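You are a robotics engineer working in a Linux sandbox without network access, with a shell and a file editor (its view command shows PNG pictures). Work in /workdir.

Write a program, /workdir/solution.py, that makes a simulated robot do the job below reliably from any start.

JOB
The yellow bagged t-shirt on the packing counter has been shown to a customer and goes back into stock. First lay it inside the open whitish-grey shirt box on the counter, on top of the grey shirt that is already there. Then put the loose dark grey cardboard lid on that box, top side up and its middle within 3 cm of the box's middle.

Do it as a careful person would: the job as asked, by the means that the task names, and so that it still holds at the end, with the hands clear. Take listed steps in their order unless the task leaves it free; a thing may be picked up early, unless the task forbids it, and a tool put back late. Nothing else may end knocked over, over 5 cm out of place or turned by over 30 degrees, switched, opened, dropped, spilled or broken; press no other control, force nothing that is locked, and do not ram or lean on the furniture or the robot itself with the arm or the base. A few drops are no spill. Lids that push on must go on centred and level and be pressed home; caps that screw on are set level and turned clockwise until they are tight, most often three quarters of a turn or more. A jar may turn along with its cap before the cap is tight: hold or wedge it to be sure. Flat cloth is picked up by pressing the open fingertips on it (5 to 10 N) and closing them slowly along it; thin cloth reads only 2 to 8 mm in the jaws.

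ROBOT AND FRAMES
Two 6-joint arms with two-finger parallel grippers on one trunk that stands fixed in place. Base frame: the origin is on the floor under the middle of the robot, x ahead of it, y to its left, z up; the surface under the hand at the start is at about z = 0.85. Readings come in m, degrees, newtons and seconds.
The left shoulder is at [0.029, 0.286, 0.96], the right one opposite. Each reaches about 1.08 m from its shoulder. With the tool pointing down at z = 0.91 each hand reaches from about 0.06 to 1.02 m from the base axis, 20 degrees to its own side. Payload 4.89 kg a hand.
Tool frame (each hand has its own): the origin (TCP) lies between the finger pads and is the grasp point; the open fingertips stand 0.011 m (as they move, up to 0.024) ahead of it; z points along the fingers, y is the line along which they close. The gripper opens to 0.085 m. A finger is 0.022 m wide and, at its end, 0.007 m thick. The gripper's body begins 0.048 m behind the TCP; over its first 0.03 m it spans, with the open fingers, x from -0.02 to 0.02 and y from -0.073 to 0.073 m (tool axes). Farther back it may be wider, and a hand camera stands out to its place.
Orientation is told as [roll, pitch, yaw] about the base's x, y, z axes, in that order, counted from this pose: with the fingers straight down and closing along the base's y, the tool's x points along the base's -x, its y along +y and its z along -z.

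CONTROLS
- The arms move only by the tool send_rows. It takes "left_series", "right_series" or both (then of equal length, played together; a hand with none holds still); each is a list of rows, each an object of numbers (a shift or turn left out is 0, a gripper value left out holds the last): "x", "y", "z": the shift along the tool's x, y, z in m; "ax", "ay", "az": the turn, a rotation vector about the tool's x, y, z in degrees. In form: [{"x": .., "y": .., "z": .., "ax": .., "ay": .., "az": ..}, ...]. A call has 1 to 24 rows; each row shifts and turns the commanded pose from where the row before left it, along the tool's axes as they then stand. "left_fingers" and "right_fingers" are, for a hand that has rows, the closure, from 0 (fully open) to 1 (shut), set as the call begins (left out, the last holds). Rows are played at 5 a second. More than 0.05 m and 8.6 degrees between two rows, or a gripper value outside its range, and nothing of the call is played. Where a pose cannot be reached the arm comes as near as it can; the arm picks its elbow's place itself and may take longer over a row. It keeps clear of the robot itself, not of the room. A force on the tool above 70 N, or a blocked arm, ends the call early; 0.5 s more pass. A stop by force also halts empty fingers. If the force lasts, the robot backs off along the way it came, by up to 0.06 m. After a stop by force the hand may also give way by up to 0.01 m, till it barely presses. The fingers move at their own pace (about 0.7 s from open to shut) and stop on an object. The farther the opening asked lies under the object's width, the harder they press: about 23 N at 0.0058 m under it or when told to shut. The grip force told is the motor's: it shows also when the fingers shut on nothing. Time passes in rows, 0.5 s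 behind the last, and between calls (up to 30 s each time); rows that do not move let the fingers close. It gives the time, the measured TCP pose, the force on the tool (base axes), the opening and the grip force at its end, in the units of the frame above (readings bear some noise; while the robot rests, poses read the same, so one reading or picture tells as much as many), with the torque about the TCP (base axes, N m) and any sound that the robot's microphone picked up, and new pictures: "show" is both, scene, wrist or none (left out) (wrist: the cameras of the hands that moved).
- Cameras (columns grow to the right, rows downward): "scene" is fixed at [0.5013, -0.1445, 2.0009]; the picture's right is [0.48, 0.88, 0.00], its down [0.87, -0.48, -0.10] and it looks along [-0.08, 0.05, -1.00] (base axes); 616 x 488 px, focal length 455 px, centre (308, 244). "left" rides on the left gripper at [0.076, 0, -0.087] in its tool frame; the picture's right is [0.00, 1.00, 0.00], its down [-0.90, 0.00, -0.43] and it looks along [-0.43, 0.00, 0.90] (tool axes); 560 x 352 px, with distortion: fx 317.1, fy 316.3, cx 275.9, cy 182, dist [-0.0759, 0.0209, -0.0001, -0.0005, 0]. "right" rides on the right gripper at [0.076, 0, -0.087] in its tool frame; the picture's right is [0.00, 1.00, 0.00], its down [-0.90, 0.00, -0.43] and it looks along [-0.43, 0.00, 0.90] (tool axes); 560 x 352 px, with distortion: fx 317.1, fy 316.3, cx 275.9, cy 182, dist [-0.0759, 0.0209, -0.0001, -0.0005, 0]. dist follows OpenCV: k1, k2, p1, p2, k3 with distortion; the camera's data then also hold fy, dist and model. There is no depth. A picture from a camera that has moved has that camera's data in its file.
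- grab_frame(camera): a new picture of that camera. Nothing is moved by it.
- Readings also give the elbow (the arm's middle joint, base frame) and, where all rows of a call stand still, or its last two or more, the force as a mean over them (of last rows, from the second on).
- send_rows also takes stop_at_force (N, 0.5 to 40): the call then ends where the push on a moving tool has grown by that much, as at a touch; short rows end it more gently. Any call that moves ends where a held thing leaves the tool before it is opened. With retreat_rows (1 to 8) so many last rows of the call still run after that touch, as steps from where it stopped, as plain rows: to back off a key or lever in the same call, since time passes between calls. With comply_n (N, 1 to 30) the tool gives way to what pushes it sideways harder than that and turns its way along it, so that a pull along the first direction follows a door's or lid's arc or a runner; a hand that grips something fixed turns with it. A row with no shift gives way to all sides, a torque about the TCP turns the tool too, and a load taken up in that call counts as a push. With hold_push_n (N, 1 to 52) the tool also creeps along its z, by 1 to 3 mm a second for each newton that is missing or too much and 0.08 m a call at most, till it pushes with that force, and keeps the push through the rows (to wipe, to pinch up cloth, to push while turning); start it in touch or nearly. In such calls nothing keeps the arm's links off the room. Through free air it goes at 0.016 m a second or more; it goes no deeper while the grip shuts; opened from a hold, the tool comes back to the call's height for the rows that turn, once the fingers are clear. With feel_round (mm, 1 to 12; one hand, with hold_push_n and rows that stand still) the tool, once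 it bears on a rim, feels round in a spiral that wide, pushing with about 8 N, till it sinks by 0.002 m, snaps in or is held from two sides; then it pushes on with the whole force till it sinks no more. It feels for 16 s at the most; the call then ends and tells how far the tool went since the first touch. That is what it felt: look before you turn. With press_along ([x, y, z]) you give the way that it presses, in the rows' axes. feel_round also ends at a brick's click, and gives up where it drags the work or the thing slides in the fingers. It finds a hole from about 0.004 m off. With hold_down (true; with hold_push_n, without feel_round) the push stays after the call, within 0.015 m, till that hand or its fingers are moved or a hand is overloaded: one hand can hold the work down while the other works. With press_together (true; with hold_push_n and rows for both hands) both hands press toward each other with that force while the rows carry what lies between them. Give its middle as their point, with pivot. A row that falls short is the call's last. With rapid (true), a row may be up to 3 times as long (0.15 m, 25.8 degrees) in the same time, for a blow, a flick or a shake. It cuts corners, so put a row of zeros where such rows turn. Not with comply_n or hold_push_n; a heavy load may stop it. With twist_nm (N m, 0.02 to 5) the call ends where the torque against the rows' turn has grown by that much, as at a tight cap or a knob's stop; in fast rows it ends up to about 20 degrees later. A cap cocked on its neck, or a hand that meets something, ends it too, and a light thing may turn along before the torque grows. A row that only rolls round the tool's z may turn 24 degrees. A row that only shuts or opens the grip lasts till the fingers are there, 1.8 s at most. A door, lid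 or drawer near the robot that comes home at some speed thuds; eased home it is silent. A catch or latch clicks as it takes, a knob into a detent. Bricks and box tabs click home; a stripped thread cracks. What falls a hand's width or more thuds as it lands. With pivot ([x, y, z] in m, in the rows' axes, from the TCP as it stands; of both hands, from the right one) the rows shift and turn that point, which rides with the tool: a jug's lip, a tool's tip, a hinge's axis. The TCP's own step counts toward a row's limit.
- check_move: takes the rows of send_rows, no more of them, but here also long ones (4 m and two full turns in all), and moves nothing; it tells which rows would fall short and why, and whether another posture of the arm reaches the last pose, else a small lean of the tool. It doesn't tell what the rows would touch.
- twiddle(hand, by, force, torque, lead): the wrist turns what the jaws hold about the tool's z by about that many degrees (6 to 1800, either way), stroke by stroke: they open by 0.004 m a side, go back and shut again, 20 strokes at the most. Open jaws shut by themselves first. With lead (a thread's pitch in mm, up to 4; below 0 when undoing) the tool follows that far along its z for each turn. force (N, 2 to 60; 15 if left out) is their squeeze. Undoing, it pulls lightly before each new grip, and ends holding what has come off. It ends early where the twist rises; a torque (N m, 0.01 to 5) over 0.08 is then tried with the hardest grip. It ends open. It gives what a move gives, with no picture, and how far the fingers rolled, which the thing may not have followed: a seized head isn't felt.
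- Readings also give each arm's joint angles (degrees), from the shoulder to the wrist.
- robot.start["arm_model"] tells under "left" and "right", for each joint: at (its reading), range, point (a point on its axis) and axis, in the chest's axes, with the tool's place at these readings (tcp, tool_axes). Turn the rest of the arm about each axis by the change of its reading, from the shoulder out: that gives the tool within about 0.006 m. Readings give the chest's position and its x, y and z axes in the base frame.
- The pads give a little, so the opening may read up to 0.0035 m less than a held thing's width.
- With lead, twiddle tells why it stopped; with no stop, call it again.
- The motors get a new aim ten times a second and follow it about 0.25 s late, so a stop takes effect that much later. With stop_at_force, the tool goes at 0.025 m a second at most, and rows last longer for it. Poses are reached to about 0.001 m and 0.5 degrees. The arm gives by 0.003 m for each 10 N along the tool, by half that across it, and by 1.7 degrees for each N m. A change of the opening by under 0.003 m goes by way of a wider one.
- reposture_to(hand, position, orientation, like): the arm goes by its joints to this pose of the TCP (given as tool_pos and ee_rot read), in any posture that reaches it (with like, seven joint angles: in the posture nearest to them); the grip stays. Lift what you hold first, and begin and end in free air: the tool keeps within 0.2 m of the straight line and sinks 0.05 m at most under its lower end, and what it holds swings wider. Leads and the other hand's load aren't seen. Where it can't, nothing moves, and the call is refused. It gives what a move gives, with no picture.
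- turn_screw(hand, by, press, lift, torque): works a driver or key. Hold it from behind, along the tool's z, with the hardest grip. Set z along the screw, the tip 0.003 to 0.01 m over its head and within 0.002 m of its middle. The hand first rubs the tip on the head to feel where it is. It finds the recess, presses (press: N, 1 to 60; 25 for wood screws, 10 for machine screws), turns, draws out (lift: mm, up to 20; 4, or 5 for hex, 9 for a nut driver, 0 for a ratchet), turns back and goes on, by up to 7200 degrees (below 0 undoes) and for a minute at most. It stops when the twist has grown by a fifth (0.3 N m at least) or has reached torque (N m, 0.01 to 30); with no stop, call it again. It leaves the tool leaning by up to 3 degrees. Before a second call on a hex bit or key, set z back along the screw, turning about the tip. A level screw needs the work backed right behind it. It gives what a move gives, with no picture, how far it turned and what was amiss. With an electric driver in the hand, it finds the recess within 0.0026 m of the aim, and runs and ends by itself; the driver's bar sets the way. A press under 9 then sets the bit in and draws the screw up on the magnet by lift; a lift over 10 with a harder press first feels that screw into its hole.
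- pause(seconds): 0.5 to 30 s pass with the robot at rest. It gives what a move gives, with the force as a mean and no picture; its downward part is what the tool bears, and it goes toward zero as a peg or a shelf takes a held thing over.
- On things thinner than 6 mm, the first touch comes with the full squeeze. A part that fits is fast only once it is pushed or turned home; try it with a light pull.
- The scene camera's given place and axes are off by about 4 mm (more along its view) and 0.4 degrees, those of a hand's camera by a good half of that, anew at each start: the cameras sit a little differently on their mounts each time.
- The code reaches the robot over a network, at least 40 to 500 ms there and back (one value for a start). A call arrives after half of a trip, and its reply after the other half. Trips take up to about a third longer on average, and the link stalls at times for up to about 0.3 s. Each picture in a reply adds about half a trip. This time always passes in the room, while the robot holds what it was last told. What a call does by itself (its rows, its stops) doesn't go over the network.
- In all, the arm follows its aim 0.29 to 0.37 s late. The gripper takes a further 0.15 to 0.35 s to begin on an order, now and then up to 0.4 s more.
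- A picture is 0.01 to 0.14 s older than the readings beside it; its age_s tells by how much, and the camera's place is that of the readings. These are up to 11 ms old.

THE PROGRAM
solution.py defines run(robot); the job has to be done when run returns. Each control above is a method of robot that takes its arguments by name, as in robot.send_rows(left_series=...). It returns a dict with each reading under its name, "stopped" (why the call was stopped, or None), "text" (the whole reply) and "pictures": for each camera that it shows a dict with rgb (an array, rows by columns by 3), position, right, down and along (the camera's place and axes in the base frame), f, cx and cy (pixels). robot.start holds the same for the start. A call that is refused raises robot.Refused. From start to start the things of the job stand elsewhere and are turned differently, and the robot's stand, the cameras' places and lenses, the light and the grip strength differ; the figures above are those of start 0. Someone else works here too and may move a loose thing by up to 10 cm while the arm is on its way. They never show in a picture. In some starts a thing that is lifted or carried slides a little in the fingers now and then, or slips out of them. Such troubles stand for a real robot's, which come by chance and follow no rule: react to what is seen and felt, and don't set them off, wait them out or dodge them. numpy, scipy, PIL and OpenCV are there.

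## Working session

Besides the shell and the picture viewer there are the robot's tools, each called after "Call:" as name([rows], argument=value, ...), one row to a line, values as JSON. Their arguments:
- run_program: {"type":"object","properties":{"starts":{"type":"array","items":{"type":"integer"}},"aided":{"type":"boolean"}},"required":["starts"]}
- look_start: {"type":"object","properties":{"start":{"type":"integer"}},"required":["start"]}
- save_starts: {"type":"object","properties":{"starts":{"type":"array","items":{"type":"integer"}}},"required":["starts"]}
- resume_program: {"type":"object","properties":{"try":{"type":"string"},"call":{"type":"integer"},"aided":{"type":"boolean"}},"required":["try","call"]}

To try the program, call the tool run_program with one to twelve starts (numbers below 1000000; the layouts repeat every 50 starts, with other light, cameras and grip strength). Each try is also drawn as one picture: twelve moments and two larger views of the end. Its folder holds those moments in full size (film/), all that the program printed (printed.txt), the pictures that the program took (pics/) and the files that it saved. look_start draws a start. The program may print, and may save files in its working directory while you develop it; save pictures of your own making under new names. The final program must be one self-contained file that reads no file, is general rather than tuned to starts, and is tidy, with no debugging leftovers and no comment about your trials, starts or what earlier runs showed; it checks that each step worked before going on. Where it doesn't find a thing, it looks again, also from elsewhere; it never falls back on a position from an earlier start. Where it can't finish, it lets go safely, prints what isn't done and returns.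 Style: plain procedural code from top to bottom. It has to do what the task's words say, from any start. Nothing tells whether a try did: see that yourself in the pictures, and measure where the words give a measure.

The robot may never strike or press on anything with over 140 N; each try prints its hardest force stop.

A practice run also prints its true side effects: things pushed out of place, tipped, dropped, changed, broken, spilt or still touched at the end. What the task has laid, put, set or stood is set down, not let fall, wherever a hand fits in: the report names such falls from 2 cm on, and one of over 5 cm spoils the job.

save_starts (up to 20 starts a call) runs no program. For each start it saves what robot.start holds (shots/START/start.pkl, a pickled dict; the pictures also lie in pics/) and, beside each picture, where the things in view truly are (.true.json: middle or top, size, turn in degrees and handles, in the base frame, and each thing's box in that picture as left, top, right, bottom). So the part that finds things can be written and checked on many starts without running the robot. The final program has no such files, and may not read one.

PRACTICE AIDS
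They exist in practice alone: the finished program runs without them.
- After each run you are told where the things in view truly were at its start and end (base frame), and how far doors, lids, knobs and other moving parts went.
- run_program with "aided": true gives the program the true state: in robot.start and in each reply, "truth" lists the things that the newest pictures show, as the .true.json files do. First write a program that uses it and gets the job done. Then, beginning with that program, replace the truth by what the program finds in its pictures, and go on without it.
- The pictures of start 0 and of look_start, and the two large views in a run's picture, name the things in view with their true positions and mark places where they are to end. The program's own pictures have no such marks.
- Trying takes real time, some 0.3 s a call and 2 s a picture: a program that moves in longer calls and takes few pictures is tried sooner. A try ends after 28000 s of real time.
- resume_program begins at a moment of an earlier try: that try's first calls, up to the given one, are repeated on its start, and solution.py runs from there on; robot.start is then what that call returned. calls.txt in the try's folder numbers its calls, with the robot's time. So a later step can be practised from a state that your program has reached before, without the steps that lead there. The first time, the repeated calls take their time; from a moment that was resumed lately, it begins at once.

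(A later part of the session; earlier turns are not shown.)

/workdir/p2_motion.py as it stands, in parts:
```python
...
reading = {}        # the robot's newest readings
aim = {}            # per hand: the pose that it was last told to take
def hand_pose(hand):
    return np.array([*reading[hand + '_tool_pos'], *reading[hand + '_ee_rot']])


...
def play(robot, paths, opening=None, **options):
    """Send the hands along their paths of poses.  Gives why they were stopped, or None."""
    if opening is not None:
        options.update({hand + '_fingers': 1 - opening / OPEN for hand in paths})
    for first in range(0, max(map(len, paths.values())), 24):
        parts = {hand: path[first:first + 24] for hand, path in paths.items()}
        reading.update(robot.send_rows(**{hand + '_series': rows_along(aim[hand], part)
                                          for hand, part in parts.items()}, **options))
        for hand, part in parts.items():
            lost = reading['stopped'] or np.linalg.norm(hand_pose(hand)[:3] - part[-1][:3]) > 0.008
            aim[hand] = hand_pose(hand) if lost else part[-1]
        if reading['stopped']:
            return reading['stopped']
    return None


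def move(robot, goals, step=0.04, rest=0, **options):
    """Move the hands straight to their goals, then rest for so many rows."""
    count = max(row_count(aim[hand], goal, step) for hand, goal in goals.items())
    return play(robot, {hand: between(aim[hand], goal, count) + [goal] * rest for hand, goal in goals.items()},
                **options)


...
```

Call:
run_program(starts=[0,1,2,3,4,5,6,7,8,9,10,11], aided=true)

```text
start 0: the program ran to its end; ended at 25 s after 12 calls; force stops 0; side effects: none; picture: runs/009_start0/film.png
truly, at the start (base frame, m): bagged t-shirt middle [0.451, 0.286, 0.863], turned 89.0 degrees; dark-lidded Brindleshaw shirt box top [0.442, -0.024, 0.853], turned -2.0 degrees; dark-lidded Brindleshaw shirt box lid middle [0.53, -0.37, 0.908], turned 90.0 degrees; dark-lidded Brindleshaw shirt box middle [0.442, -0.024, 0.892], turned -2.0 degrees; lid middle [0.85, 0.15, 1.06], turned -90.0 degrees; bagged t-shirt middle [0.442, -0.024, 0.867], turned -2.0 degrees; water bottle middle [0.85, 0.15, 0.956], turned -90.0 degrees; cash box key middle [0.706, -0.509, 0.886], turned to 0.0 degrees (shut 0.0, open 90.0); cash box lid middle [0.791, -0.51, 0.913], turned to -0.0 degrees (shut 0.0, open 105.0); tumbler middle [0.85, 0.27, 0.896], turned -90.0 degrees; ink pad middle [0.81, -0.215, 0.858], turned -90.0 degrees
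truly, at the end (base frame, m): bagged t-shirt middle [0.451, 0.286, 0.863], turned 89.0 degrees; dark-lidded Brindleshaw shirt box top [0.442, -0.024, 0.853], turned -2.0 degrees; dark-lidded Brindleshaw shirt box lid middle [0.53, -0.37, 0.908], turned 90.0 degrees; dark-lidded Brindleshaw shirt box middle [0.442, -0.024, 0.892], turned -2.0 degrees; bagged t-shirt middle [0.442, -0.024, 0.867], turned -2.0 degrees
truly, parts that move: cash box key turns from 0 (shut) to 90 (open) degrees: 0 at the start, 0 to 0 on the way, 0 at the end; cash box lid turns from 0 (shut) to 105 (open) degrees: -0 at the start, -0 to -0 on the way, -0 at the end
[True, True, True, True] 24.4 [[0.0003, -0.0011, 0.0008, -0.1, -0.1, -0.3], [0.0002, -0.0001, 0.0006, -0.3, 0.0, -0.2]]

start 1: the program crashed; ended at 21 s after 11 calls; force stops 0; side effects: none; picture: runs/009_start1/film.png
truly, at the start (base frame, m): bagged t-shirt middle [0.455, 0.315, 0.863], turned 95.0 degrees; dark-lidded Brindleshaw shirt box top [0.598, 0.027, 0.853], turned 77.0 degrees; dark-lidded Brindleshaw shirt box lid middle [0.53, -0.32, 0.908], turned 90.0 degrees; dark-lidded Brindleshaw shirt box middle [0.598, 0.027, 0.892], turned 77.0 degrees; black-marked Brivenn t-shirt carton middle [0.53, -0.32, 0.886], turned 90.0 degrees; bagged t-shirt middle [0.598, 0.027, 0.867], turned 77.0 degrees; ink pad middle [0.754, -0.22, 0.858], turned -90.0 degrees; lid middle [0.85, 0.2, 1.06], turned -90.0 degrees; tape dispenser middle [0.86, -0.02, 0.886], turned -90.0 degrees
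truly, at the end (base frame, m): bagged t-shirt middle [0.455, 0.315, 0.863], turned 95.0 degrees; dark-lidded Brindleshaw shirt box top [0.598, 0.027, 0.853], turned 77.0 degrees; dark-lidded Brindleshaw shirt box lid middle [0.53, -0.32, 0.908], turned 90.0 degrees; dark-lidded Brindleshaw shirt box middle [0.598, 0.027, 0.892], turned 77.0 degrees; lid middle [0.85, 0.2, 1.06], turned -90.0 degrees; bagged t-shirt middle [0.598, 0.027, 0.867], turned 77.0 degrees; black-marked Brivenn t-shirt carton middle [0.53, -0.32, 0.886], turned 90.0 degrees; water bottle middle [0.85, 0.2, 0.956], turned -90.0 degrees; cash box key middle [0.706, -0.459, 0.886], turned to 0.0 degrees (shut 0.0, open 90.0)
truly, parts that move: cash box key turns from 0 (shut) to 90 (open) degrees: 0 at the start, 0 to 0 on the way, 0 at the end; cash box lid turns from 0 (shut) to 105 (open) degrees: -0 at the start, -0 to -0 on the way, -0 at the end
Traceback (most recent call last):
  File "solution.py", line 370, in run
    ok.append(travel(robot,goals,rest=2))
              ~~~~~~^^^^^^^^^^^^^^^^^^^^
  File "solution.py", line 331, in travel
    return reach(robot, goals, **options)
  File "solution.py", line 320, in reach
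    move(robot, goals, **options)
    ~~~~^^^^^^^^^^^^^^^^^^^^^^^^^
  File "solution.py", line 313, in move
    return play(robot, {hand: between(aim[hand], goal, count) + [goal] * rest for hand, goal in goals.items()},
  File "solution.py", line 300, in play
    reading.update(robot.send_rows(**{hand + '_series': rows_along(aim[hand], part)
                   ~~~~~~~~~~~~~~~^^^^^^^^^^^^^^^^^^^^^^^^^^^^^^^^^^^^^^^^^^^^^^^^^
Refused: row 1 steps farther than a row can; nothing moved

start 2: the program ran to its end; ended at 31 s after 15 calls; force stops 0; side effects: none; picture: runs/009_start2/film.png
truly, at the start (base frame, m): bagged t-shirt middle [0.432, 0.356, 0.863], turned -4.0 degrees; dark-lidded Brindleshaw shirt box top [0.537, 0.052, 0.853], turned -86.0 degrees; dark-lidded Brindleshaw shirt box lid middle [0.53, -0.27, 0.908], turned 90.0 degrees; dark-lidded Brindleshaw shirt box middle [0.537, 0.052, 0.892], turned -86.0 degrees; lid middle [0.85, 0.25, 1.06], turned -90.0 degrees; water bottle middle [0.85, 0.25, 0.956], turned -90.0 degrees; bagged t-shirt middle [0.537, 0.052, 0.867], turned -86.0 degrees; tumbler middle [0.85, 0.37, 0.896], turned -90.0 degrees; ink pad middle [0.76, -0.17, 0.858], turned -90.0 degrees; pen pot middle [0.86, 0.51, 0.899], turned -90.0 degrees; iron plug middle [0.935, 0.59, 1.05], turned -90.0 degrees; cash box key middle [0.706, -0.409, 0.886], turned to 0.0 degrees (shut 0.0, open 90.0); iron cord middle [0.874, 0.624, 0.901]; cash box lid middle [0.791, -0.41, 0.913], turned to -0.0 degrees (shut 0.0, open 105.0); handkerchief middle [0.529, 0.732, 0.863]; tabletop ironing board middle [0.53, 0.73, 0.856], turned 90.0 degrees
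truly, at the end (base frame, m): bagged t-shirt middle [0.432, 0.356, 0.863], turned -4.0 degrees; dark-lidded Brindleshaw shirt box top [0.537, 0.052, 0.853], turned -86.0 degrees; dark-lidded Brindleshaw shirt box lid middle [0.53, -0.27, 0.908], turned 90.0 degrees; dark-lidded Brindleshaw shirt box middle [0.537, 0.052, 0.892], turned -86.0 degrees; bagged t-shirt middle [0.537, 0.052, 0.867], turned -86.0 degrees; shop scale tare button middle [0.506, -0.81, 0.914], slid to -0.0 (shut 0.0, open 0.002); lid middle [0.85, 0.25, 1.06], turned -90.0 degrees
truly, parts that move: cash box key turns from 0 (shut) to 90 (open) degrees: 0 at the start, 0 to 0 on the way, 0 at the end; cash box lid turns from 0 (shut) to 105 (open) degrees: -0 at the start, -0 to -0 on the way, -0 at the end; shop scale tare button slides from 0 (shut) to 2 (open) mm: -0 at the start, -0 to -0 on the way, -0 at the end
[True, False, True, True] 30.5 [[0.0002, -0.0005, 0.0003, 0.0, 0.0, 0.1], [-0.0004, -0.0022, -0.0009, 0.0, -0.1, -0.1]]

start 3: the program crashed; ended at 19 s after 11 calls; force stops 0; side effects: none; picture: runs/009_start3/film.png
truly, at the start (base frame, m): bagged t-shirt middle [0.541, 0.28, 0.863], turned 90.0 degrees; dark-lidded Brindleshaw shirt box top [0.659, 0.008, 0.853], turned 75.0 degrees; dark-lidded Brindleshaw shirt box lid middle [0.58, -0.37, 0.908], turned 90.0 degrees; dark-lidded Brindleshaw shirt box middle [0.659, 0.008, 0.892], turned 75.0 degrees; bagged t-shirt middle [0.659, 0.008, 0.867], turned 75.0 degrees; lid middle [0.9, 0.15, 1.06], turned -90.0 degrees; ink pad middle [0.831, -0.27, 0.858], turned -90.0 degrees
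truly, at the end (base frame, m): bagged t-shirt middle [0.541, 0.28, 0.863], turned 90.0 degrees; dark-lidded Brindleshaw shirt box top [0.659, 0.008, 0.853], turned 75.0 degrees; dark-lidded Brindleshaw shirt box lid middle [0.58, -0.37, 0.908], turned 90.0 degrees; dark-lidded Brindleshaw shirt box middle [0.659, 0.008, 0.892], turned 75.0 degrees; lid middle [0.9, 0.15, 1.06], turned -90.0 degrees; bagged t-shirt middle [0.659, 0.008, 0.867], turned 75.0 degrees; water bottle middle [0.9, 0.15, 0.956], turned -90.0 degrees; cash box key middle [0.756, -0.509, 0.886], turned to 0.0 degrees (shut 0.0, open 90.0)
truly, parts that move: cash box key turns from 0 (shut) to 90 (open) degrees: 0 at the start, 0 to 0 on the way, 0 at the end; cash box lid turns from 0 (shut) to 105 (open) degrees: -0 at the start, -0 to -0 on the way, -0 at the end
Traceback (most recent call last):
  File "solution.py", line 370, in run
    ok.append(travel(robot,goals,rest=2))
              ~~~~~~^^^^^^^^^^^^^^^^^^^^
  File "solution.py", line 331, in travel
    return reach(robot, goals, **options)
  File "solution.py", line 320, in reach
    move(robot, goals, **options)
    ~~~~^^^^^^^^^^^^^^^^^^^^^^^^^
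  File "solution.py", line 313, in move
    return play(robot, {hand: between(aim[hand], goal, count) + [goal] * rest for hand, goal in goals.items()},
  File "solution.py", line 300, in play
    reading.update(robot.send_rows(**{hand + '_series': rows_along(aim[hand], part)
                   ~~~~~~~~~~~~~~~^^^^^^^^^^^^^^^^^^^^^^^^^^^^^^^^^^^^^^^^^^^^^^^^^
Refused: row 1 steps farther than a row can; nothing moved

start 4: the program crashed; ended at 23 s after 14 calls; force stops 0; side effects: none; picture: runs/009_start4/film.png
truly, at the start (base frame, m): bagged t-shirt middle [0.576, 0.265, 0.863], turned 90.0 degrees; dark-lidded Brindleshaw shirt box top [0.653, -0.019, 0.853], turned -100.0 degrees; dark-lidded Brindleshaw shirt box lid middle [0.58, -0.37, 0.908], turned 90.0 degrees; dark-lidded Brindleshaw shirt box middle [0.653, -0.019, 0.892], turned -100.0 degrees; bagged t-shirt middle [0.653, -0.019, 0.867], turned -100.0 degrees; ink pad middle [0.803, -0.27, 0.858], turned -90.0 degrees; cash box key middle [0.756, -0.509, 0.886], turned to 0.0 degrees (shut 0.0, open 90.0); cash box lid middle [0.841, -0.51, 0.913], turned to -0.0 degrees (shut 0.0, open 105.0); cash box middle [0.84, -0.51, 0.88], turned 90.0 degrees; water bottle middle [0.9, 0.15, 0.956], turned -90.0 degrees; tumbler middle [0.9, 0.27, 0.896], turned -90.0 degrees
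truly, at the end (base frame, m): bagged t-shirt middle [0.576, 0.265, 0.863], turned 90.0 degrees; dark-lidded Brindleshaw shirt box top [0.653, -0.019, 0.853], turned -100.0 degrees; dark-lidded Brindleshaw shirt box lid middle [0.58, -0.37, 0.908], turned 90.0 degrees; dark-lidded Brindleshaw shirt box middle [0.653, -0.019, 0.892], turned -100.0 degrees; lid middle [0.9, 0.15, 1.06], turned -90.0 degrees; bagged t-shirt middle [0.653, -0.019, 0.867], turned -100.0 degrees; water bottle middle [0.9, 0.15, 0.956], turned -90.0 degrees; cash box key middle [0.756, -0.509, 0.886], turned to 0.0 degrees (shut 0.0, open 90.0)
truly, parts that move: cash box key turns from 0 (shut) to 90 (open) degrees: 0 at the start, 0 to 0 on the way, 0 at the end; cash box lid turns from 0 (shut) to 105 (open) degrees: -0 at the start, -0 to -0 on the way, -0 at the end
Traceback (most recent call last):
  File "solution.py", line 370, in run
    ok.append(travel(robot,goals,rest=2))
              ~~~~~~^^^^^^^^^^^^^^^^^^^^
  File "solution.py", line 331, in travel
    return reach(robot, goals, **options)
  File "solution.py", line 320, in reach
    move(robot, goals, **options)
    ~~~~^^^^^^^^^^^^^^^^^^^^^^^^^
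  File "solution.py", line 313, in move
    return play(robot, {hand: between(aim[hand], goal, count) + [goal] * rest for hand, goal in goals.items()},
  File "solution.py", line 300, in play
    reading.update(robot.send_rows(**{hand + '_series': rows_along(aim[hand], part)
                   ~~~~~~~~~~~~~~~^^^^^^^^^^^^^^^^^^^^^^^^^^^^^^^^^^^^^^^^^^^^^^^^^
Refused: row 1 steps farther than a row can; nothing moved

start 5: the program crashed; ended at 19 s after 11 calls; force stops 0; side effects: none; picture: runs/009_start5/film.png
truly, at the start (base frame, m): bagged t-shirt middle [0.605, 0.229, 0.863], turned 86.0 degrees; dark-lidded Brindleshaw shirt box top [0.611, 0.0, 0.853], turned 90.0 degrees; dark-lidded Brindleshaw shirt box lid middle [0.53, -0.32, 0.908], turned 90.0 degrees; dark-lidded Brindleshaw shirt box middle [0.611, 0.0, 0.892], turned 90.0 degrees; water bottle middle [0.85, 0.2, 0.956], turned -90.0 degrees; bagged t-shirt middle [0.611, 0.0, 0.867], turned 90.0 degrees; tumbler middle [0.85, 0.32, 0.896], turned -90.0 degrees; pen pot middle [0.86, 0.46, 0.899], turned -90.0 degrees; cash box key middle [0.706, -0.459, 0.886], turned to 0.0 degrees (shut 0.0, open 90.0); tape dispenser middle [0.86, -0.02, 0.886], turned -90.0 degrees
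truly, at the end (base frame, m): bagged t-shirt middle [0.605, 0.229, 0.863], turned 86.0 degrees; dark-lidded Brindleshaw shirt box top [0.611, 0.0, 0.853], turned 90.0 degrees; dark-lidded Brindleshaw shirt box lid middle [0.53, -0.32, 0.908], turned 90.0 degrees; dark-lidded Brindleshaw shirt box middle [0.611, 0.0, 0.892], turned 90.0 degrees; bagged t-shirt middle [0.611, 0.0, 0.867], turned 90.0 degrees; black-marked Brivenn t-shirt carton middle [0.53, -0.32, 0.886], turned 90.0 degrees; water bottle middle [0.85, 0.2, 0.956], turned -90.0 degrees; cash box key middle [0.706, -0.459, 0.886], turned to 0.0 degrees (shut 0.0, open 90.0)
truly, parts that move: cash box key turns from 0 (shut) to 90 (open) degrees: 0 at the start, 0 to 0 on the way, 0 at the end; cash box lid turns from 0 (shut) to 105 (open) degrees: -0 at the start, -0 to -0 on the way, -0 at the end
Traceback (most recent call last):
  File "solution.py", line 370, in run
    ok.append(travel(robot,goals,rest=2))
              ~~~~~~^^^^^^^^^^^^^^^^^^^^
  File "solution.py", line 331, in travel
    return reach(robot, goals, **options)
  File "solution.py", line 320, in reach
    move(robot, goals, **options)
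    ~~~~^^^^^^^^^^^^^^^^^^^^^^^^^
  File "solution.py", line 313, in move
    return play(robot, {hand: between(aim[hand], goal, count) + [goal] * rest for hand, goal in goals.items()},
  File "solution.py", line 300, in play
    reading.update(robot.send_rows(**{hand + '_series': rows_along(aim[hand], part)
                   ~~~~~~~~~~~~~~~^^^^^^^^^^^^^^^^^^^^^^^^^^^^^^^^^^^^^^^^^^^^^^^^^
Refused: row 1 steps farther than a row can; nothing moved

start 6: the program crashed; ended at 22 s after 11 calls; force stops 0; side effects: none; picture: runs/009_start6/film.png
truly, at the start (base frame, m): bagged t-shirt middle [0.581, 0.278, 0.863], turned 111.0 degrees; dark-lidded Brindleshaw shirt box top [0.672, -0.027, 0.853], turned -87.0 degrees; dark-lidded Brindleshaw shirt box lid middle [0.58, -0.32, 0.908], turned 90.0 degrees; dark-lidded Brindleshaw shirt box middle [0.672, -0.027, 0.892], turned -87.0 degrees; lid middle [0.9, 0.2, 1.06], turned -90.0 degrees; bagged t-shirt middle [0.672, -0.027, 0.867], turned -87.0 degrees; water bottle middle [0.9, 0.2, 0.956], turned -90.0 degrees
truly, at the end (base frame, m): bagged t-shirt middle [0.581, 0.278, 0.863], turned 111.0 degrees; dark-lidded Brindleshaw shirt box top [0.672, -0.027, 0.853], turned -87.0 degrees; dark-lidded Brindleshaw shirt box lid middle [0.58, -0.32, 0.908], turned 90.0 degrees; dark-lidded Brindleshaw shirt box middle [0.672, -0.027, 0.892], turned -87.0 degrees; black-marked Brivenn t-shirt carton middle [0.58, -0.32, 0.886], turned 90.0 degrees; bagged t-shirt middle [0.672, -0.027, 0.867], turned -87.0 degrees; cash box key middle [0.756, -0.459, 0.886], turned to 0.0 degrees (shut 0.0, open 90.0); water bottle middle [0.9, 0.2, 0.956], turned -90.0 degrees; tape dispenser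 middle [0.91, -0.02, 0.886], turned -90.0 degrees
truly, parts that move: cash box key turns from 0 (shut) to 90 (open) degrees: 0 at the start, 0 to 0 on the way, 0 at the end; cash box lid turns from 0 (shut) to 105 (open) degrees: -0 at the start, -0 to -0 on the way, -0 at the end
Traceback (most recent call last):
  File "solution.py", line 370, in run
    ok.append(travel(robot,goals,rest=2))
              ~~~~~~^^^^^^^^^^^^^^^^^^^^
  File "solution.py", line 331, in travel
    return reach(robot, goals, **options)
  File "solution.py", line 320, in reach
    move(robot, goals, **options)
    ~~~~^^^^^^^^^^^^^^^^^^^^^^^^^
  File "solution.py", line 313, in move
    return play(robot, {hand: between(aim[hand], goal, count) + [goal] * rest for hand, goal in goals.items()},
  File "solution.py", line 300, in play
    reading.update(robot.send_rows(**{hand + '_series': rows_along(aim[hand], part)
                   ~~~~~~~~~~~~~~~^^^^^^^^^^^^^^^^^^^^^^^^^^^^^^^^^^^^^^^^^^^^^^^^^
Refused: row 1 steps farther than a row can; nothing moved

start 7: the program crashed; ended at 20 s after 11 calls; force stops 0; side effects: none; picture: runs/009_start7/film.png
truly, at the start (base frame, m): bagged t-shirt middle [0.613, 0.308, 0.863], turned -175.0 degrees; dark-lidded Brindleshaw shirt box top [0.468, -0.052, 0.853], turned 90.0 degrees; dark-lidded Brindleshaw shirt box lid middle [0.53, -0.32, 0.908], turned 90.0 degrees; dark-lidded Brindleshaw shirt box middle [0.468, -0.052, 0.892], turned 90.0 degrees; lid middle [0.85, 0.2, 1.06], turned -90.0 degrees; bagged t-shirt middle [0.468, -0.052, 0.867], turned 90.0 degrees; water bottle middle [0.85, 0.2, 0.956], turned -90.0 degrees; ink pad middle [0.739, -0.22, 0.858], turned -90.0 degrees; cash box key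 middle [0.706, -0.459, 0.886], turned to 0.0 degrees (shut 0.0, open 90.0); cash box lid middle [0.791, -0.46, 0.913], turned to -0.0 degrees (shut 0.0, open 105.0); tumbler middle [0.85, 0.32, 0.896], turned -90.0 degrees
truly, at the end (base frame, m): bagged t-shirt middle [0.613, 0.308, 0.863], turned -175.0 degrees; dark-lidded Brindleshaw shirt box top [0.468, -0.052, 0.853], turned 90.0 degrees; dark-lidded Brindleshaw shirt box lid middle [0.53, -0.32, 0.908], turned 90.0 degrees; dark-lidded Brindleshaw shirt box middle [0.468, -0.052, 0.892], turned 90.0 degrees; bagged t-shirt middle [0.468, -0.052, 0.867], turned 90.0 degrees; black-marked Brivenn t-shirt carton middle [0.53, -0.32, 0.886], turned 90.0 degrees
truly, parts that move: cash box key turns from 0 (shut) to 90 (open) degrees: 0 at the start, 0 to 0 on the way, 0 at the end; cash box lid turns from 0 (shut) to 105 (open) degrees: -0 at the start, -0 to -0 on the way, -0 at the end
Traceback (most recent call last):
  File "solution.py", line 370, in run
    ok.append(travel(robot,goals,rest=2))
              ~~~~~~^^^^^^^^^^^^^^^^^^^^
  File "solution.py", line 331, in travel
    return reach(robot, goals, **options)
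  File "solution.py", line 320, in reach
    move(robot, goals, **options)
    ~~~~^^^^^^^^^^^^^^^^^^^^^^^^^
  File "solution.py", line 313, in move
    return play(robot, {hand: between(aim[hand], goal, count) + [goal] * rest for hand, goal in goals.items()},
  File "solution.py", line 300, in play
    reading.update(robot.send_rows(**{hand + '_series': rows_along(aim[hand], part)
                   ~~~~~~~~~~~~~~~^^^^^^^^^^^^^^^^^^^^^^^^^^^^^^^^^^^^^^^^^^^^^^^^^
Refused: row 1 steps farther than a row can; nothing moved

start 8: the program crashed; ended at 19 s after 11 calls; force stops 0; side effects: none; picture: runs/009_start8/film.png
truly, at the start (base frame, m): bagged t-shirt middle [0.62, 0.181, 0.863], turned 70.0 degrees; dark-lidded Brindleshaw shirt box top [0.68, -0.085, 0.853], turned 90.0 degrees; dark-lidded Brindleshaw shirt box lid middle [0.63, -0.37, 0.908], turned 90.0 degrees; dark-lidded Brindleshaw shirt box middle [0.68, -0.085, 0.892], turned 90.0 degrees; black-marked Brivenn t-shirt carton middle [0.63, -0.37, 0.886], turned 90.0 degrees; bagged t-shirt middle [0.68, -0.085, 0.867], turned 90.0 degrees
truly, at the end (base frame, m): bagged t-shirt middle [0.62, 0.181, 0.863], turned 70.0 degrees; dark-lidded Brindleshaw shirt box top [0.68, -0.085, 0.853], turned 90.0 degrees; dark-lidded Brindleshaw shirt box lid middle [0.63, -0.37, 0.908], turned 90.0 degrees; dark-lidded Brindleshaw shirt box middle [0.68, -0.085, 0.892], turned 90.0 degrees; black-marked Brivenn t-shirt carton middle [0.63, -0.37, 0.886], turned 90.0 degrees; bagged t-shirt middle [0.68, -0.085, 0.867], turned 90.0 degrees; cash box key middle [0.806, -0.509, 0.886], turned to 0.0 degrees (shut 0.0, open 90.0); cash box lid middle [0.891, -0.51, 0.913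], turned to -0.0 degrees (shut 0.0, open 105.0)
truly, parts that move: cash box key turns from 0 (shut) to 90 (open) degrees: 0 at the start, 0 to 0 on the way, 0 at the end; cash box lid turns from 0 (shut) to 105 (open) degrees: -0 at the start, -0 to -0 on the way, -0 at the end
Traceback (most recent call last):
  File "solution.py", line 370, in run
    ok.append(travel(robot,goals,rest=2))
              ~~~~~~^^^^^^^^^^^^^^^^^^^^
  File "solution.py", line 331, in travel
    return reach(robot, goals, **options)
  File "solution.py", line 320, in reach
    move(robot, goals, **options)
    ~~~~^^^^^^^^^^^^^^^^^^^^^^^^^
  File "solution.py", line 313, in move
    return play(robot, {hand: between(aim[hand], goal, count) + [goal] * rest for hand, goal in goals.items()},
  File "solution.py", line 300, in play
    reading.update(robot.send_rows(**{hand + '_series': rows_along(aim[hand], part)
                   ~~~~~~~~~~~~~~~^^^^^^^^^^^^^^^^^^^^^^^^^^^^^^^^^^^^^^^^^^^^^^^^^
Refused: row 1 steps farther than a row can; nothing moved

start 9: the program crashed; ended at 22 s after 11 calls; force stops 0; side effects: none; picture: runs/009_start9/film.png
truly, at the start (base frame, m): bagged t-shirt middle [0.542, 0.401, 0.863], turned 76.0 degrees; dark-lidded Brindleshaw shirt box top [0.622, 0.059, 0.853], turned -97.0 degrees; dark-lidded Brindleshaw shirt box lid middle [0.58, -0.27, 0.908], turned 90.0 degrees; dark-lidded Brindleshaw shirt box middle [0.622, 0.059, 0.892], turned -97.0 degrees; black-marked Brivenn t-shirt carton middle [0.58, -0.27, 0.886], turned 90.0 degrees; bagged t-shirt middle [0.622, 0.059, 0.867], turned -97.0 degrees; lid middle [0.9, 0.25, 1.06], turned -90.0 degrees
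truly, at the end (base frame, m): bagged t-shirt middle [0.542, 0.401, 0.863], turned 76.0 degrees; dark-lidded Brindleshaw shirt box top [0.622, 0.059, 0.853], turned -97.0 degrees; dark-lidded Brindleshaw shirt box lid middle [0.58, -0.27, 0.908], turned 90.0 degrees; dark-lidded Brindleshaw shirt box middle [0.622, 0.059, 0.892], turned -97.0 degrees; bagged t-shirt middle [0.622, 0.059, 0.867], turned -97.0 degrees; lid middle [0.9, 0.25, 1.06], turned -90.0 degrees; black-marked Brivenn t-shirt carton middle [0.58, -0.27, 0.886], turned 90.0 degrees
truly, parts that move: cash box key turns from 0 (shut) to 90 (open) degrees: 0 at the start, 0 to 0 on the way, 0 at the end; cash box lid turns from 0 (shut) to 105 (open) degrees: -0 at the start, -0 to -0 on the way, -0 at the end
Traceback (most recent call last):
  File "solution.py", line 370, in run
    ok.append(travel(robot,goals,rest=2))
              ~~~~~~^^^^^^^^^^^^^^^^^^^^
  File "solution.py", line 331, in travel
    return reach(robot, goals, **options)
  File "solution.py", line 320, in reach
    move(robot, goals, **options)
    ~~~~^^^^^^^^^^^^^^^^^^^^^^^^^
  File "solution.py", line 313, in move
    return play(robot, {hand: between(aim[hand], goal, count) + [goal] * rest for hand, goal in goals.items()},
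  File "solution.py", line 300, in play
    reading.update(robot.send_rows(**{hand + '_series': rows_along(aim[hand], part)
                   ~~~~~~~~~~~~~~~^^^^^^^^^^^^^^^^^^^^^^^^^^^^^^^^^^^^^^^^^^^^^^^^^
Refused: row 1 steps farther than a row can; nothing moved

start 10: the program crashed; ended at 22 s after 11 calls; force stops 0; side effects: none; picture: runs/009_start10/film.png
truly, at the start (base frame, m): bagged t-shirt middle [0.654, 0.299, 0.863], turned -5.0 degrees; dark-lidded Brindleshaw shirt box top [0.523, -0.02, 0.853], turned 79.0 degrees; dark-lidded Brindleshaw shirt box lid middle [0.53, -0.32, 0.908], turned 90.0 degrees; dark-lidded Brindleshaw shirt box middle [0.523, -0.02, 0.892], turned 79.0 degrees; black-marked Brivenn t-shirt carton middle [0.53, -0.32, 0.886], turned 90.0 degrees; bagged t-shirt middle [0.523, -0.02, 0.867], turned 79.0 degrees; cash box key middle [0.706, -0.459, 0.886], turned to 0.0 degrees (shut 0.0, open 90.0); lid middle [0.85, 0.2, 1.06], turned -90.0 degrees; cash box lid middle [0.791, -0.46, 0.913], turned to -0.0 degrees (shut 0.0, open 105.0)
truly, at the end (base frame, m): bagged t-shirt middle [0.654, 0.299, 0.863], turned -5.0 degrees; dark-lidded Brindleshaw shirt box top [0.523, -0.02, 0.853], turned 79.0 degrees; dark-lidded Brindleshaw shirt box lid middle [0.53, -0.32, 0.908], turned 90.0 degrees; dark-lidded Brindleshaw shirt box middle [0.523, -0.02, 0.892], turned 79.0 degrees; bagged t-shirt middle [0.523, -0.02, 0.867], turned 79.0 degrees; lid middle [0.85, 0.2, 1.06], turned -90.0 degrees; black-marked Brivenn t-shirt carton middle [0.53, -0.32, 0.886], turned 90.0 degrees
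truly, parts that move: cash box key turns from 0 (shut) to 90 (open) degrees: 0 at the start, 0 to 0 on the way, 0 at the end; cash box lid turns from 0 (shut) to 105 (open) degrees: -0 at the start, -0 to -0 on the way, -0 at the end
Traceback (most recent call last):
  File "solution.py", line 370, in run
    ok.append(travel(robot,goals,rest=2))
              ~~~~~~^^^^^^^^^^^^^^^^^^^^
  File "solution.py", line 331, in travel
    return reach(robot, goals, **options)
  File "solution.py", line 320, in reach
    move(robot, goals, **options)
    ~~~~^^^^^^^^^^^^^^^^^^^^^^^^^
  File "solution.py", line 313, in move
    return play(robot, {hand: between(aim[hand], goal, count) + [goal] * rest for hand, goal in goals.items()},
  File "solution.py", line 300, in play
    reading.update(robot.send_rows(**{hand + '_series': rows_along(aim[hand], part)
                   ~~~~~~~~~~~~~~~^^^^^^^^^^^^^^^^^^^^^^^^^^^^^^^^^^^^^^^^^^^^^^^^^
Refused: row 1 steps farther than a row can; nothing moved

start 11: the program crashed; ended at 20 s after 11 calls; force stops 0; side effects: none; picture: runs/009_start11/film.png
truly, at the start (base frame, m): bagged t-shirt middle [0.585, 0.36, 0.863], turned -105.0 degrees; dark-lidded Brindleshaw shirt box top [0.608, 0.062, 0.853], turned 107.0 degrees; dark-lidded Brindleshaw shirt box lid middle [0.58, -0.32, 0.908], turned 90.0 degrees; dark-lidded Brindleshaw shirt box middle [0.608, 0.062, 0.892], turned 107.0 degrees; black-marked Brivenn t-shirt carton middle [0.58, -0.32, 0.886], turned 90.0 degrees; bagged t-shirt middle [0.608, 0.062, 0.867], turned 107.0 degrees; lid middle [0.9, 0.2, 1.06], turned -90.0 degrees
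truly, at the end (base frame, m): bagged t-shirt middle [0.585, 0.36, 0.863], turned -105.0 degrees; dark-lidded Brindleshaw shirt box top [0.608, 0.062, 0.853], turned 107.0 degrees; dark-lidded Brindleshaw shirt box lid middle [0.58, -0.32, 0.908], turned 90.0 degrees; dark-lidded Brindleshaw shirt box middle [0.608, 0.062, 0.892], turned 107.0 degrees; lid middle [0.9, 0.2, 1.06], turned -90.0 degrees; bagged t-shirt middle [0.608, 0.062, 0.867], turned 107.0 degrees; black-marked Brivenn t-shirt carton middle [0.58, -0.32, 0.886], turned 90.0 degrees; water bottle middle [0.9, 0.2, 0.956], turned -90.0 degrees
truly, parts that move: cash box key turns from 0 (shut) to 90 (open) degrees: 0 at the start, 0 to 0 on the way, 0 at the end; cash box lid turns from 0 (shut) to 105 (open) degrees: -0 at the start, -0 to -0 on the way, -0 at the end
Traceback (most recent call last):
  File "solution.py", line 370, in run
    ok.append(travel(robot,goals,rest=2))
              ~~~~~~^^^^^^^^^^^^^^^^^^^^
  File "solution.py", line 331, in travel
    return reach(robot, goals, **options)
  File "solution.py", line 320, in reach
    move(robot, goals, **options)
    ~~~~^^^^^^^^^^^^^^^^^^^^^^^^^
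  File "solution.py", line 313, in move
    return play(robot, {hand: between(aim[hand], goal, count) + [goal] * rest for hand, goal in goals.items()},
  File "solution.py", line 300, in play
    reading.update(robot.send_rows(**{hand + '_series': rows_along(aim[hand], part)
                   ~~~~~~~~~~~~~~~^^^^^^^^^^^^^^^^^^^^^^^^^^^^^^^^^^^^^^^^^^^^^^^^^
Refused: row 1 steps farther than a row can; nothing moved
```

```bash
cd /workdir && cat runs/009_start5/calls.txt; python3 - <<'EOF'
import re
s=open('p2_motion.py').read()
old=s[s.index("        for hand, part in parts.items():\n            lost"):s.index("def move(")]
new='''        stopped = reading['stopped']
        if not stopped and any(np.linalg.norm(hand_pose(hand)[:3] - part[-1][:3]) > 0.01 for hand, part in parts.items()):
            stopped = 'fell short'
        for hand, part in parts.items():
            aim[hand] = hand_pose(hand) if stopped else part[-1]
        if stopped:
            return stopped
    return None


'''
open('p2_motion.py','w').write(s.replace(old,new))
EOF
cat > dbg.py <<'EOF'

_play=play
def play(robot,paths,**kw):
    r=_play(robot,paths,**kw)
    if r: print('STOP',r,{h:np.round(p[-1],3).tolist() for h,p in paths.items()},reading['text'][:900])
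    return r
EOF
cat p1_vision.py p2_motion.py dbg.py t_survey.py > solution.py
```

```text
1 3.8 s send_rows
2 4.0 s grab_frame
3 8.4 s send_rows
4 8.5 s grab_frame
5 8.7 s grab_frame
6 14.3 s send_rows
7 15.9 s send_rows
8 16.0 s grab_frame
9 16.2 s grab_frame
10 19.1 s send_rows
```

Call:
run_program(starts=[2,5], aided=true)

```text
start 2: the program ran to its end; ended at 31 s after 15 calls; force stops 0; side effects: none; picture: runs/010_start2/film.png
truly, at the start (base frame, m): bagged t-shirt middle [0.432, 0.356, 0.863], turned -4.0 degrees; dark-lidded Brindleshaw shirt box top [0.537, 0.052, 0.853], turned -86.0 degrees; dark-lidded Brindleshaw shirt box lid middle [0.53, -0.27, 0.908], turned 90.0 degrees; dark-lidded Brindleshaw shirt box middle [0.537, 0.052, 0.892], turned -86.0 degrees; lid middle [0.85, 0.25, 1.06], turned -90.0 degrees; water bottle middle [0.85, 0.25, 0.956], turned -90.0 degrees; bagged t-shirt middle [0.537, 0.052, 0.867], turned -86.0 degrees; tumbler middle [0.85, 0.37, 0.896], turned -90.0 degrees; ink pad middle [0.76, -0.17, 0.858], turned -90.0 degrees; pen pot middle [0.86, 0.51, 0.899], turned -90.0 degrees; iron plug middle [0.935, 0.59, 1.05], turned -90.0 degrees; cash box key middle [0.706, -0.409, 0.886], turned to 0.0 degrees (shut 0.0, open 90.0); iron cord middle [0.874, 0.624, 0.901]; cash box lid middle [0.791, -0.41, 0.913], turned to -0.0 degrees (shut 0.0, open 105.0); handkerchief middle [0.529, 0.732, 0.863]; tabletop ironing board middle [0.53, 0.73, 0.856], turned 90.0 degrees
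truly, at the end (base frame, m): bagged t-shirt middle [0.432, 0.356, 0.863], turned -4.0 degrees; dark-lidded Brindleshaw shirt box top [0.537, 0.052, 0.853], turned -86.0 degrees; dark-lidded Brindleshaw shirt box lid middle [0.53, -0.27, 0.908], turned 90.0 degrees; dark-lidded Brindleshaw shirt box middle [0.537, 0.052, 0.892], turned -86.0 degrees; bagged t-shirt middle [0.537, 0.052, 0.867], turned -86.0 degrees; shop scale tare button middle [0.506, -0.81, 0.914], slid to -0.0 (shut 0.0, open 0.002); lid middle [0.85, 0.25, 1.06], turned -90.0 degrees
truly, parts that move: cash box key turns from 0 (shut) to 90 (open) degrees: 0 at the start, 0 to 0 on the way, 0 at the end; cash box lid turns from 0 (shut) to 105 (open) degrees: -0 at the start, -0 to -0 on the way, -0 at the end; shop scale tare button slides from 0 (shut) to 2 (open) mm: -0 at the start, -0 to -0 on the way, -0 at the end
[True, False, True, True] 30.5 [[0.0004, -0.0007, 0.0005, 0.1, 0.0, 0.0], [-0.0002, -0.0014, -0.0005, -0.2, 0.1, 0.0]]

start 5: the program ran to its end; ended at 21 s after 13 calls; force stops 0; side effects: none; picture: runs/010_start5/film.png
truly, at the start (base frame, m): bagged t-shirt middle [0.605, 0.229, 0.863], turned 86.0 degrees; dark-lidded Brindleshaw shirt box top [0.611, 0.0, 0.853], turned 90.0 degrees; dark-lidded Brindleshaw shirt box lid middle [0.53, -0.32, 0.908], turned 90.0 degrees; dark-lidded Brindleshaw shirt box middle [0.611, 0.0, 0.892], turned 90.0 degrees; water bottle middle [0.85, 0.2, 0.956], turned -90.0 degrees; bagged t-shirt middle [0.611, 0.0, 0.867], turned 90.0 degrees; tumbler middle [0.85, 0.32, 0.896], turned -90.0 degrees; pen pot middle [0.86, 0.46, 0.899], turned -90.0 degrees; cash box key middle [0.706, -0.459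, 0.886], turned to 0.0 degrees (shut 0.0, open 90.0); tape dispenser middle [0.86, -0.02, 0.886], turned -90.0 degrees
truly, at the end (base frame, m): bagged t-shirt middle [0.605, 0.229, 0.863], turned 86.0 degrees; dark-lidded Brindleshaw shirt box top [0.611, 0.0, 0.853], turned 90.0 degrees; dark-lidded Brindleshaw shirt box lid middle [0.53, -0.32, 0.908], turned 90.0 degrees; dark-lidded Brindleshaw shirt box middle [0.611, 0.0, 0.892], turned 90.0 degrees; bagged t-shirt middle [0.611, 0.0, 0.867], turned 90.0 degrees; black-marked Brivenn t-shirt carton middle [0.53, -0.32, 0.886], turned 90.0 degrees; water bottle middle [0.85, 0.2, 0.956], turned -90.0 degrees; cash box key middle [0.706, -0.459, 0.886], turned to 0.0 degrees (shut 0.0, open 90.0)
truly, parts that move: cash box key turns from 0 (shut) to 90 (open) degrees: 0 at the start, 0 to 0 on the way, 0 at the end; cash box lid turns from 0 (shut) to 105 (open) degrees: -0 at the start, -0 to -0 on the way, -0 at the end
5.4]
right_ft_force: [-0.3, 0.8, 0.4]
right_ft_torque: [0.01, 0.04, -0.03]
right_gripper_width: 0.0854
right_finger_force: 0.1
right_joint angles: [-31.2, -8.2, 0.0, 80.7, 61.9, 85.3, 23.8]
right_elbow: [0.0111, -0.3816, 1.3796]
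left joints allow a turn about the tool's z of: [220.0, -130.0]
right joints allow a turn about the tool's z of: [150.0, -190.0]
chest position: [0.
STOP fell short {'left': [0.611, -0.044, 1.248, 0.0, 19.0, -90.0], 'right': [0.33, -0.66, 1.25, 0.0, 0.0, 0.0]} time_s: 20.2
left_tool_pos: [0.6096, 0.0132, 1.2468]
left_ee_rot: [-0.4, 18.8, 24.1]
left_ft_force: [-0.5, -0.2, 0.8]
left_ft_torque: [-0.03, -0.01, 0.01]
left_gripper_width: 0.0853
left_finger_force: 0.1
left_joint angles: [20.4, 47.9, 0.0, 1.8, 36.3, 76.6, 42.9]
left_elbow: [0.3511, 0.3024, 1.2461]
left hand out of reach, approached as far as the arm can: row 1 (row 1: joint 3 at its end (1 is at the shoulder); short by 0.003 m and 6.0 degrees)
right_tool_pos: [0.4468, -0.4877, 1.2432]
right_ee_rot: [-0.2, 11.1, -52.4]
right_ft_force: [0.3, -0.3, 0.1]
right_ft_torque: [-0.02, 0.01, 0.0]
right_gripper_width: 0.0854
right_finger_force: 0.0
right_joint angles: [-32.3, -8.7, 0.0, 81.1, 61.8, 86.4, 19.8]
right_elbow: [0.0094, -0.3781, 1.3783]
left joints allow a turn about the tool's z of: [210.0, -130.0]
right joints allow a turn about the tool's z of: [150.0, -190.0]
chest position: [0.00
STOP fell short {'left': [0.611, -0.044, 1.248, 0.0, 19.0, -90.0], 'right': [0.33, -0.66, 1.25, 0.0, 0.0, 0.0]} time_s: 21.2
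left_tool_pos: [0.6088, 0.0131, 1.2456]
left_ee_rot: [-0.5, 18.8, 22.6]
left_ft_force: [-0.9, 0.0, 0.3]
left_ft_torque: [0.01, 0.03, 0.01]
left_gripper_width: 0.0853
left_finger_force: 0.0
left_joint angles: [20.5, 48.3, 0.0, 1.1, 35.8, 76.9, 41.6]
left_elbow: [0.3551, 0.3035, 1.2424]
left hand out of reach, approached as far as the arm can: row 1 (row 1: joint 3 at its end (1 is at the shoulder); short by 0.003 m and 5.0 degrees)
right_tool_pos: [0.4387, -0.498, 1.2437]
right_ee_rot: [0.1, 10.4, -49.1]
right_ft_force: [-0.8, 0.6, -0.2]
right_ft_torque: [0.0, -0.01, 0.02]
right_gripper_width: 0.0854
right_finger_force: 0.0
right_joint angles: [-33.8, -9.7, 0.0, 81.8, 62.1, 87.1, 15.0]
right_elbow: [0.0041, -0.3754, 1.3801]
left joints allow a turn about the tool's z of: [210.0, -130.0]
right joints allow a turn about the tool's z of: [160.0, -190.0]
chest position: [0.0001, 
[True, True, True, False] 21.2 [[0.0, 0.0, 0.0, 0.0, 0.0, 0.0], [0.0, 0.0, 0.0, 0.0, 0.0, 0.0]]
```

```bash
cd /workdir && python3 -c "
import pickle,numpy as np
for s in (0,5):
  st=pickle.load(open(f'shots/{s}/start.pkl','rb'))
  m=st['arm_model']
  for h in ('left','right'):
    print(h,{k:v for k,v in m[h].items() if k!='joints'})
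    for j in m[h].get('joints',[]): print('   ',j)
  print(st['chest position'],st['chest axes'])
"; grep -m3 -A14 STOP runs/010_start5/printed.txt | grep -E "STOP|out of|tool_pos|ee_rot" | cut -c1-250
```

```text
left {'at': [12.99, 3.37, 0.0, 83.55, 86.92, 90.0, 13.01], 'range': [[-170.0, 170.0], [-95.0, 112.0], [0.0, 0.0], [2.0, 164.0], [-66.0, 273.0], [-170.0, 170.0], [-175.0, 175.0]], 'point': [[0.06, 0.42, 0.0], [0.029, 0.2855, 0.0], [0.029, 0.2855, 0.0], [0.0828, 0.4076, 0.4243], [0.4642, 0.3196, 0.4454], [0.4356, 0.1958, 0.4454], [0.5331, 0.1734, 0.3454]], 'axis': [[0.0, 0.0, -1.0], [0.2248, 0.9744, 0.0], [0.0, 0.0, 0.0], [0.2248, 0.9744, 0.0], [-0.2248, -0.9744, 0.0], [0.9744, -0.2248, 0.0], [0.0, 0.0001, 1.0]], 'slides': [False, False, False, False, False, False, False], 'tcp': [0.5331, 0.1733, 0.2033], 'tool_axes': [[-1.0, -0.0004, 0.0], [-0.0004, 1.0, -0.0001], [0.0, -0.0001, -1.0]]}
right {'at': [-5.23, -0.89, 0.0, 80.41, 79.51, 90.0, -5.24], 'range': [[-170.0, 170.0], [-95.0, 112.0], [0.0, 0.0], [2.0, 164.0], [-66.0, 273.0], [-170.0, 170.0], [-175.0, 175.0]], 'point': [[0.06, -0.42, 0.0], [0.0726, -0.2826, 0.0], [0.0726, -0.2826, 0.0], [0.0541, -0.4124, 0.4249], [0.4379, -0.4475, 0.4963], [0.4495, -0.3211, 0.4963], [0.5491, -0.3302, 0.3963]], 'axis': [[0.0, 0.0, 1.0], [0.0911, 0.9958, 0.0], [0.0, 0.0, 0.0], [0.0911, 0.9958, 0.0], [-0.0911, -0.9958, 0.0], [-0.9958, 0.0911, 0.0001], [-0.0001, 0.0, -1.0]], 'slides': [False, False, False, False, False, False, False], 'tcp': [0.549, -0.3302, 0.2542], 'tool_axes': [[-1.0, -0.0003, 0.0001], [-0.0003, 1.0, 0.0], [-0.0001, 0.0, -1.0]]}
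[-0.0001, 0.0, 0.9601] [[1.0, 0.0004, 0.0], [-0.0004, 1.0, 0.0], [0.0, 0.0, 1.0]]
left {'at': [6.52, 9.87, 0.0, 80.95, 90.82, 90.0, 6.52], 'range': [[-170.0, 170.0], [-95.0, 112.0], [0.0, 0.0], [2.0, 164.0], [-66.0, 273.0], [-170.0, 170.0], [-175.0, 175.0]], 'point': [[0.06, 0.42, 0.0], [0.0443, 0.2829, 0.0], [0.0443, 0.2829, 0.0], [0.1316, 0.4048, 0.4187], [0.521, 0.3602, 0.4131], [0.5066, 0.2341, 0.4131], [0.6059, 0.2227, 0.3131]], 'axis': [[0.0, 0.0, -1.0], [0.1136, 0.9935, 0.0], [0.0, 0.0, 0.0], [0.1136, 0.9935, 0.0], [-0.1136, -0.9935, 0.0], [0.9935, -0.1136, 0.0], [0.0, 0.0001, 1.0]], 'slides': [False, False, False, False, False, False, False], 'tcp': [0.6059, 0.2227, 0.1711], 'tool_axes': [[-1.0, 0.0, 0.0], [0.0, 1.0, -0.0001], [0.0, -0.0001, -1.0]]}
right {'at': [4.38, -4.54, 0.0, 84.51, 79.97, 90.0, 4.38], 'range': [[-170.0, 170.0], [-95.0, 112.0], [0.0, 0.0], [2.0, 164.0], [-66.0, 273.0], [-170.0, 170.0], [-175.0, 175.0]], 'point': [[0.06, -0.42, 0.0], [0.0495, -0.2824, 0.0], [0.0495, -0.2824, 0.0], [0.0259, -0.4156, 0.4237], [0.4108, -0.3861, 0.492], [0.4011, -0.2595, 0.492], [0.5008, -0.2519, 0.392]], 'axis': [[0.0, 0.0, 1.0], [-0.0764, 0.9971, 0.0], [0.0, 0.0, 0.0], [-0.0764, 0.9971, 0.0], [0.0764, -0.9971, 0.0], [-0.9971, -0.0764, -0.0001], [0.0, 0.0001, -1.0]], 'slides': [False, False, False, False, False, False, False], 'tcp': [0.5008, -0.2518, 0.2499], 'tool_axes': [[-1.0, 0.0, 0.0], [0.0, 1.0, 0.0001], [0.0, 0.0001, -1.0]]}
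[0.0001, 0.0001, 0.9601] [[1.0, 0.0, 0.0], [0.0, 1.0, 0.0], [0.0, 0.0, 1.0]]
STOP fell short {'left': [0.611, -0.044, 1.248, 0.0, 19.0, -90.0], 'right': [0.33, -0.66, 1.25, 0.0, 0.0, 0.0]} time_s: 19.0
left_tool_pos: [0.6108, 0.0133, 1.2475]
left_ee_rot: [-0.4, 19.1, 25.5]
left hand out of reach, approached as far as the arm can: row 10 (row 10: joint 3 at its end (1 is at the shoulder); short by 0.004 m and 5.0 degrees)
right_tool_pos: [0.4542, -0.4783, 1.2429]
right_ee_rot: [0.0, 11.6, -55.4]
STOP fell short {'left': [0.611, -0.044, 1.248, 0.0, 19.0, -90.0], 'right': [0.33, -0.66, 1.25, 0.0, 0.0, 0.0]} time_s: 20.2
left_tool_pos: [0.6096, 0.0132, 1.2468]
left_ee_rot: [-0.4, 18.8, 24.1]
left hand out of reach, approached as far as the arm can: row 1 (row 1: joint 3 at its end (1 is at the shoulder); short by 0.003 m and 6.0 degrees)
right_tool_pos: [0.4468, -0.4877, 1.2432]
right_ee_rot: [-0.2, 11.1, -52.4]
STOP fell short {'left': [0.611, -0.044, 1.248, 0.0, 19.0, -90.0], 'right': [0.33, -0.66, 1.25, 0.0, 0.0, 0.0]} time_s: 21.2
left_tool_pos: [0.6088, 0.0131, 1.2456]
left_ee_rot: [-0.5, 18.8, 22.6]
left hand out of reach, approached as far as the arm can: row 1 (row 1: joint 3 at its end (1 is at the shoulder); short by 0.003 m and 5.0 degrees)
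right_tool_pos: [0.4387, -0.498, 1.2437]
right_ee_rot: [0.1, 10.4, -49.1]
```

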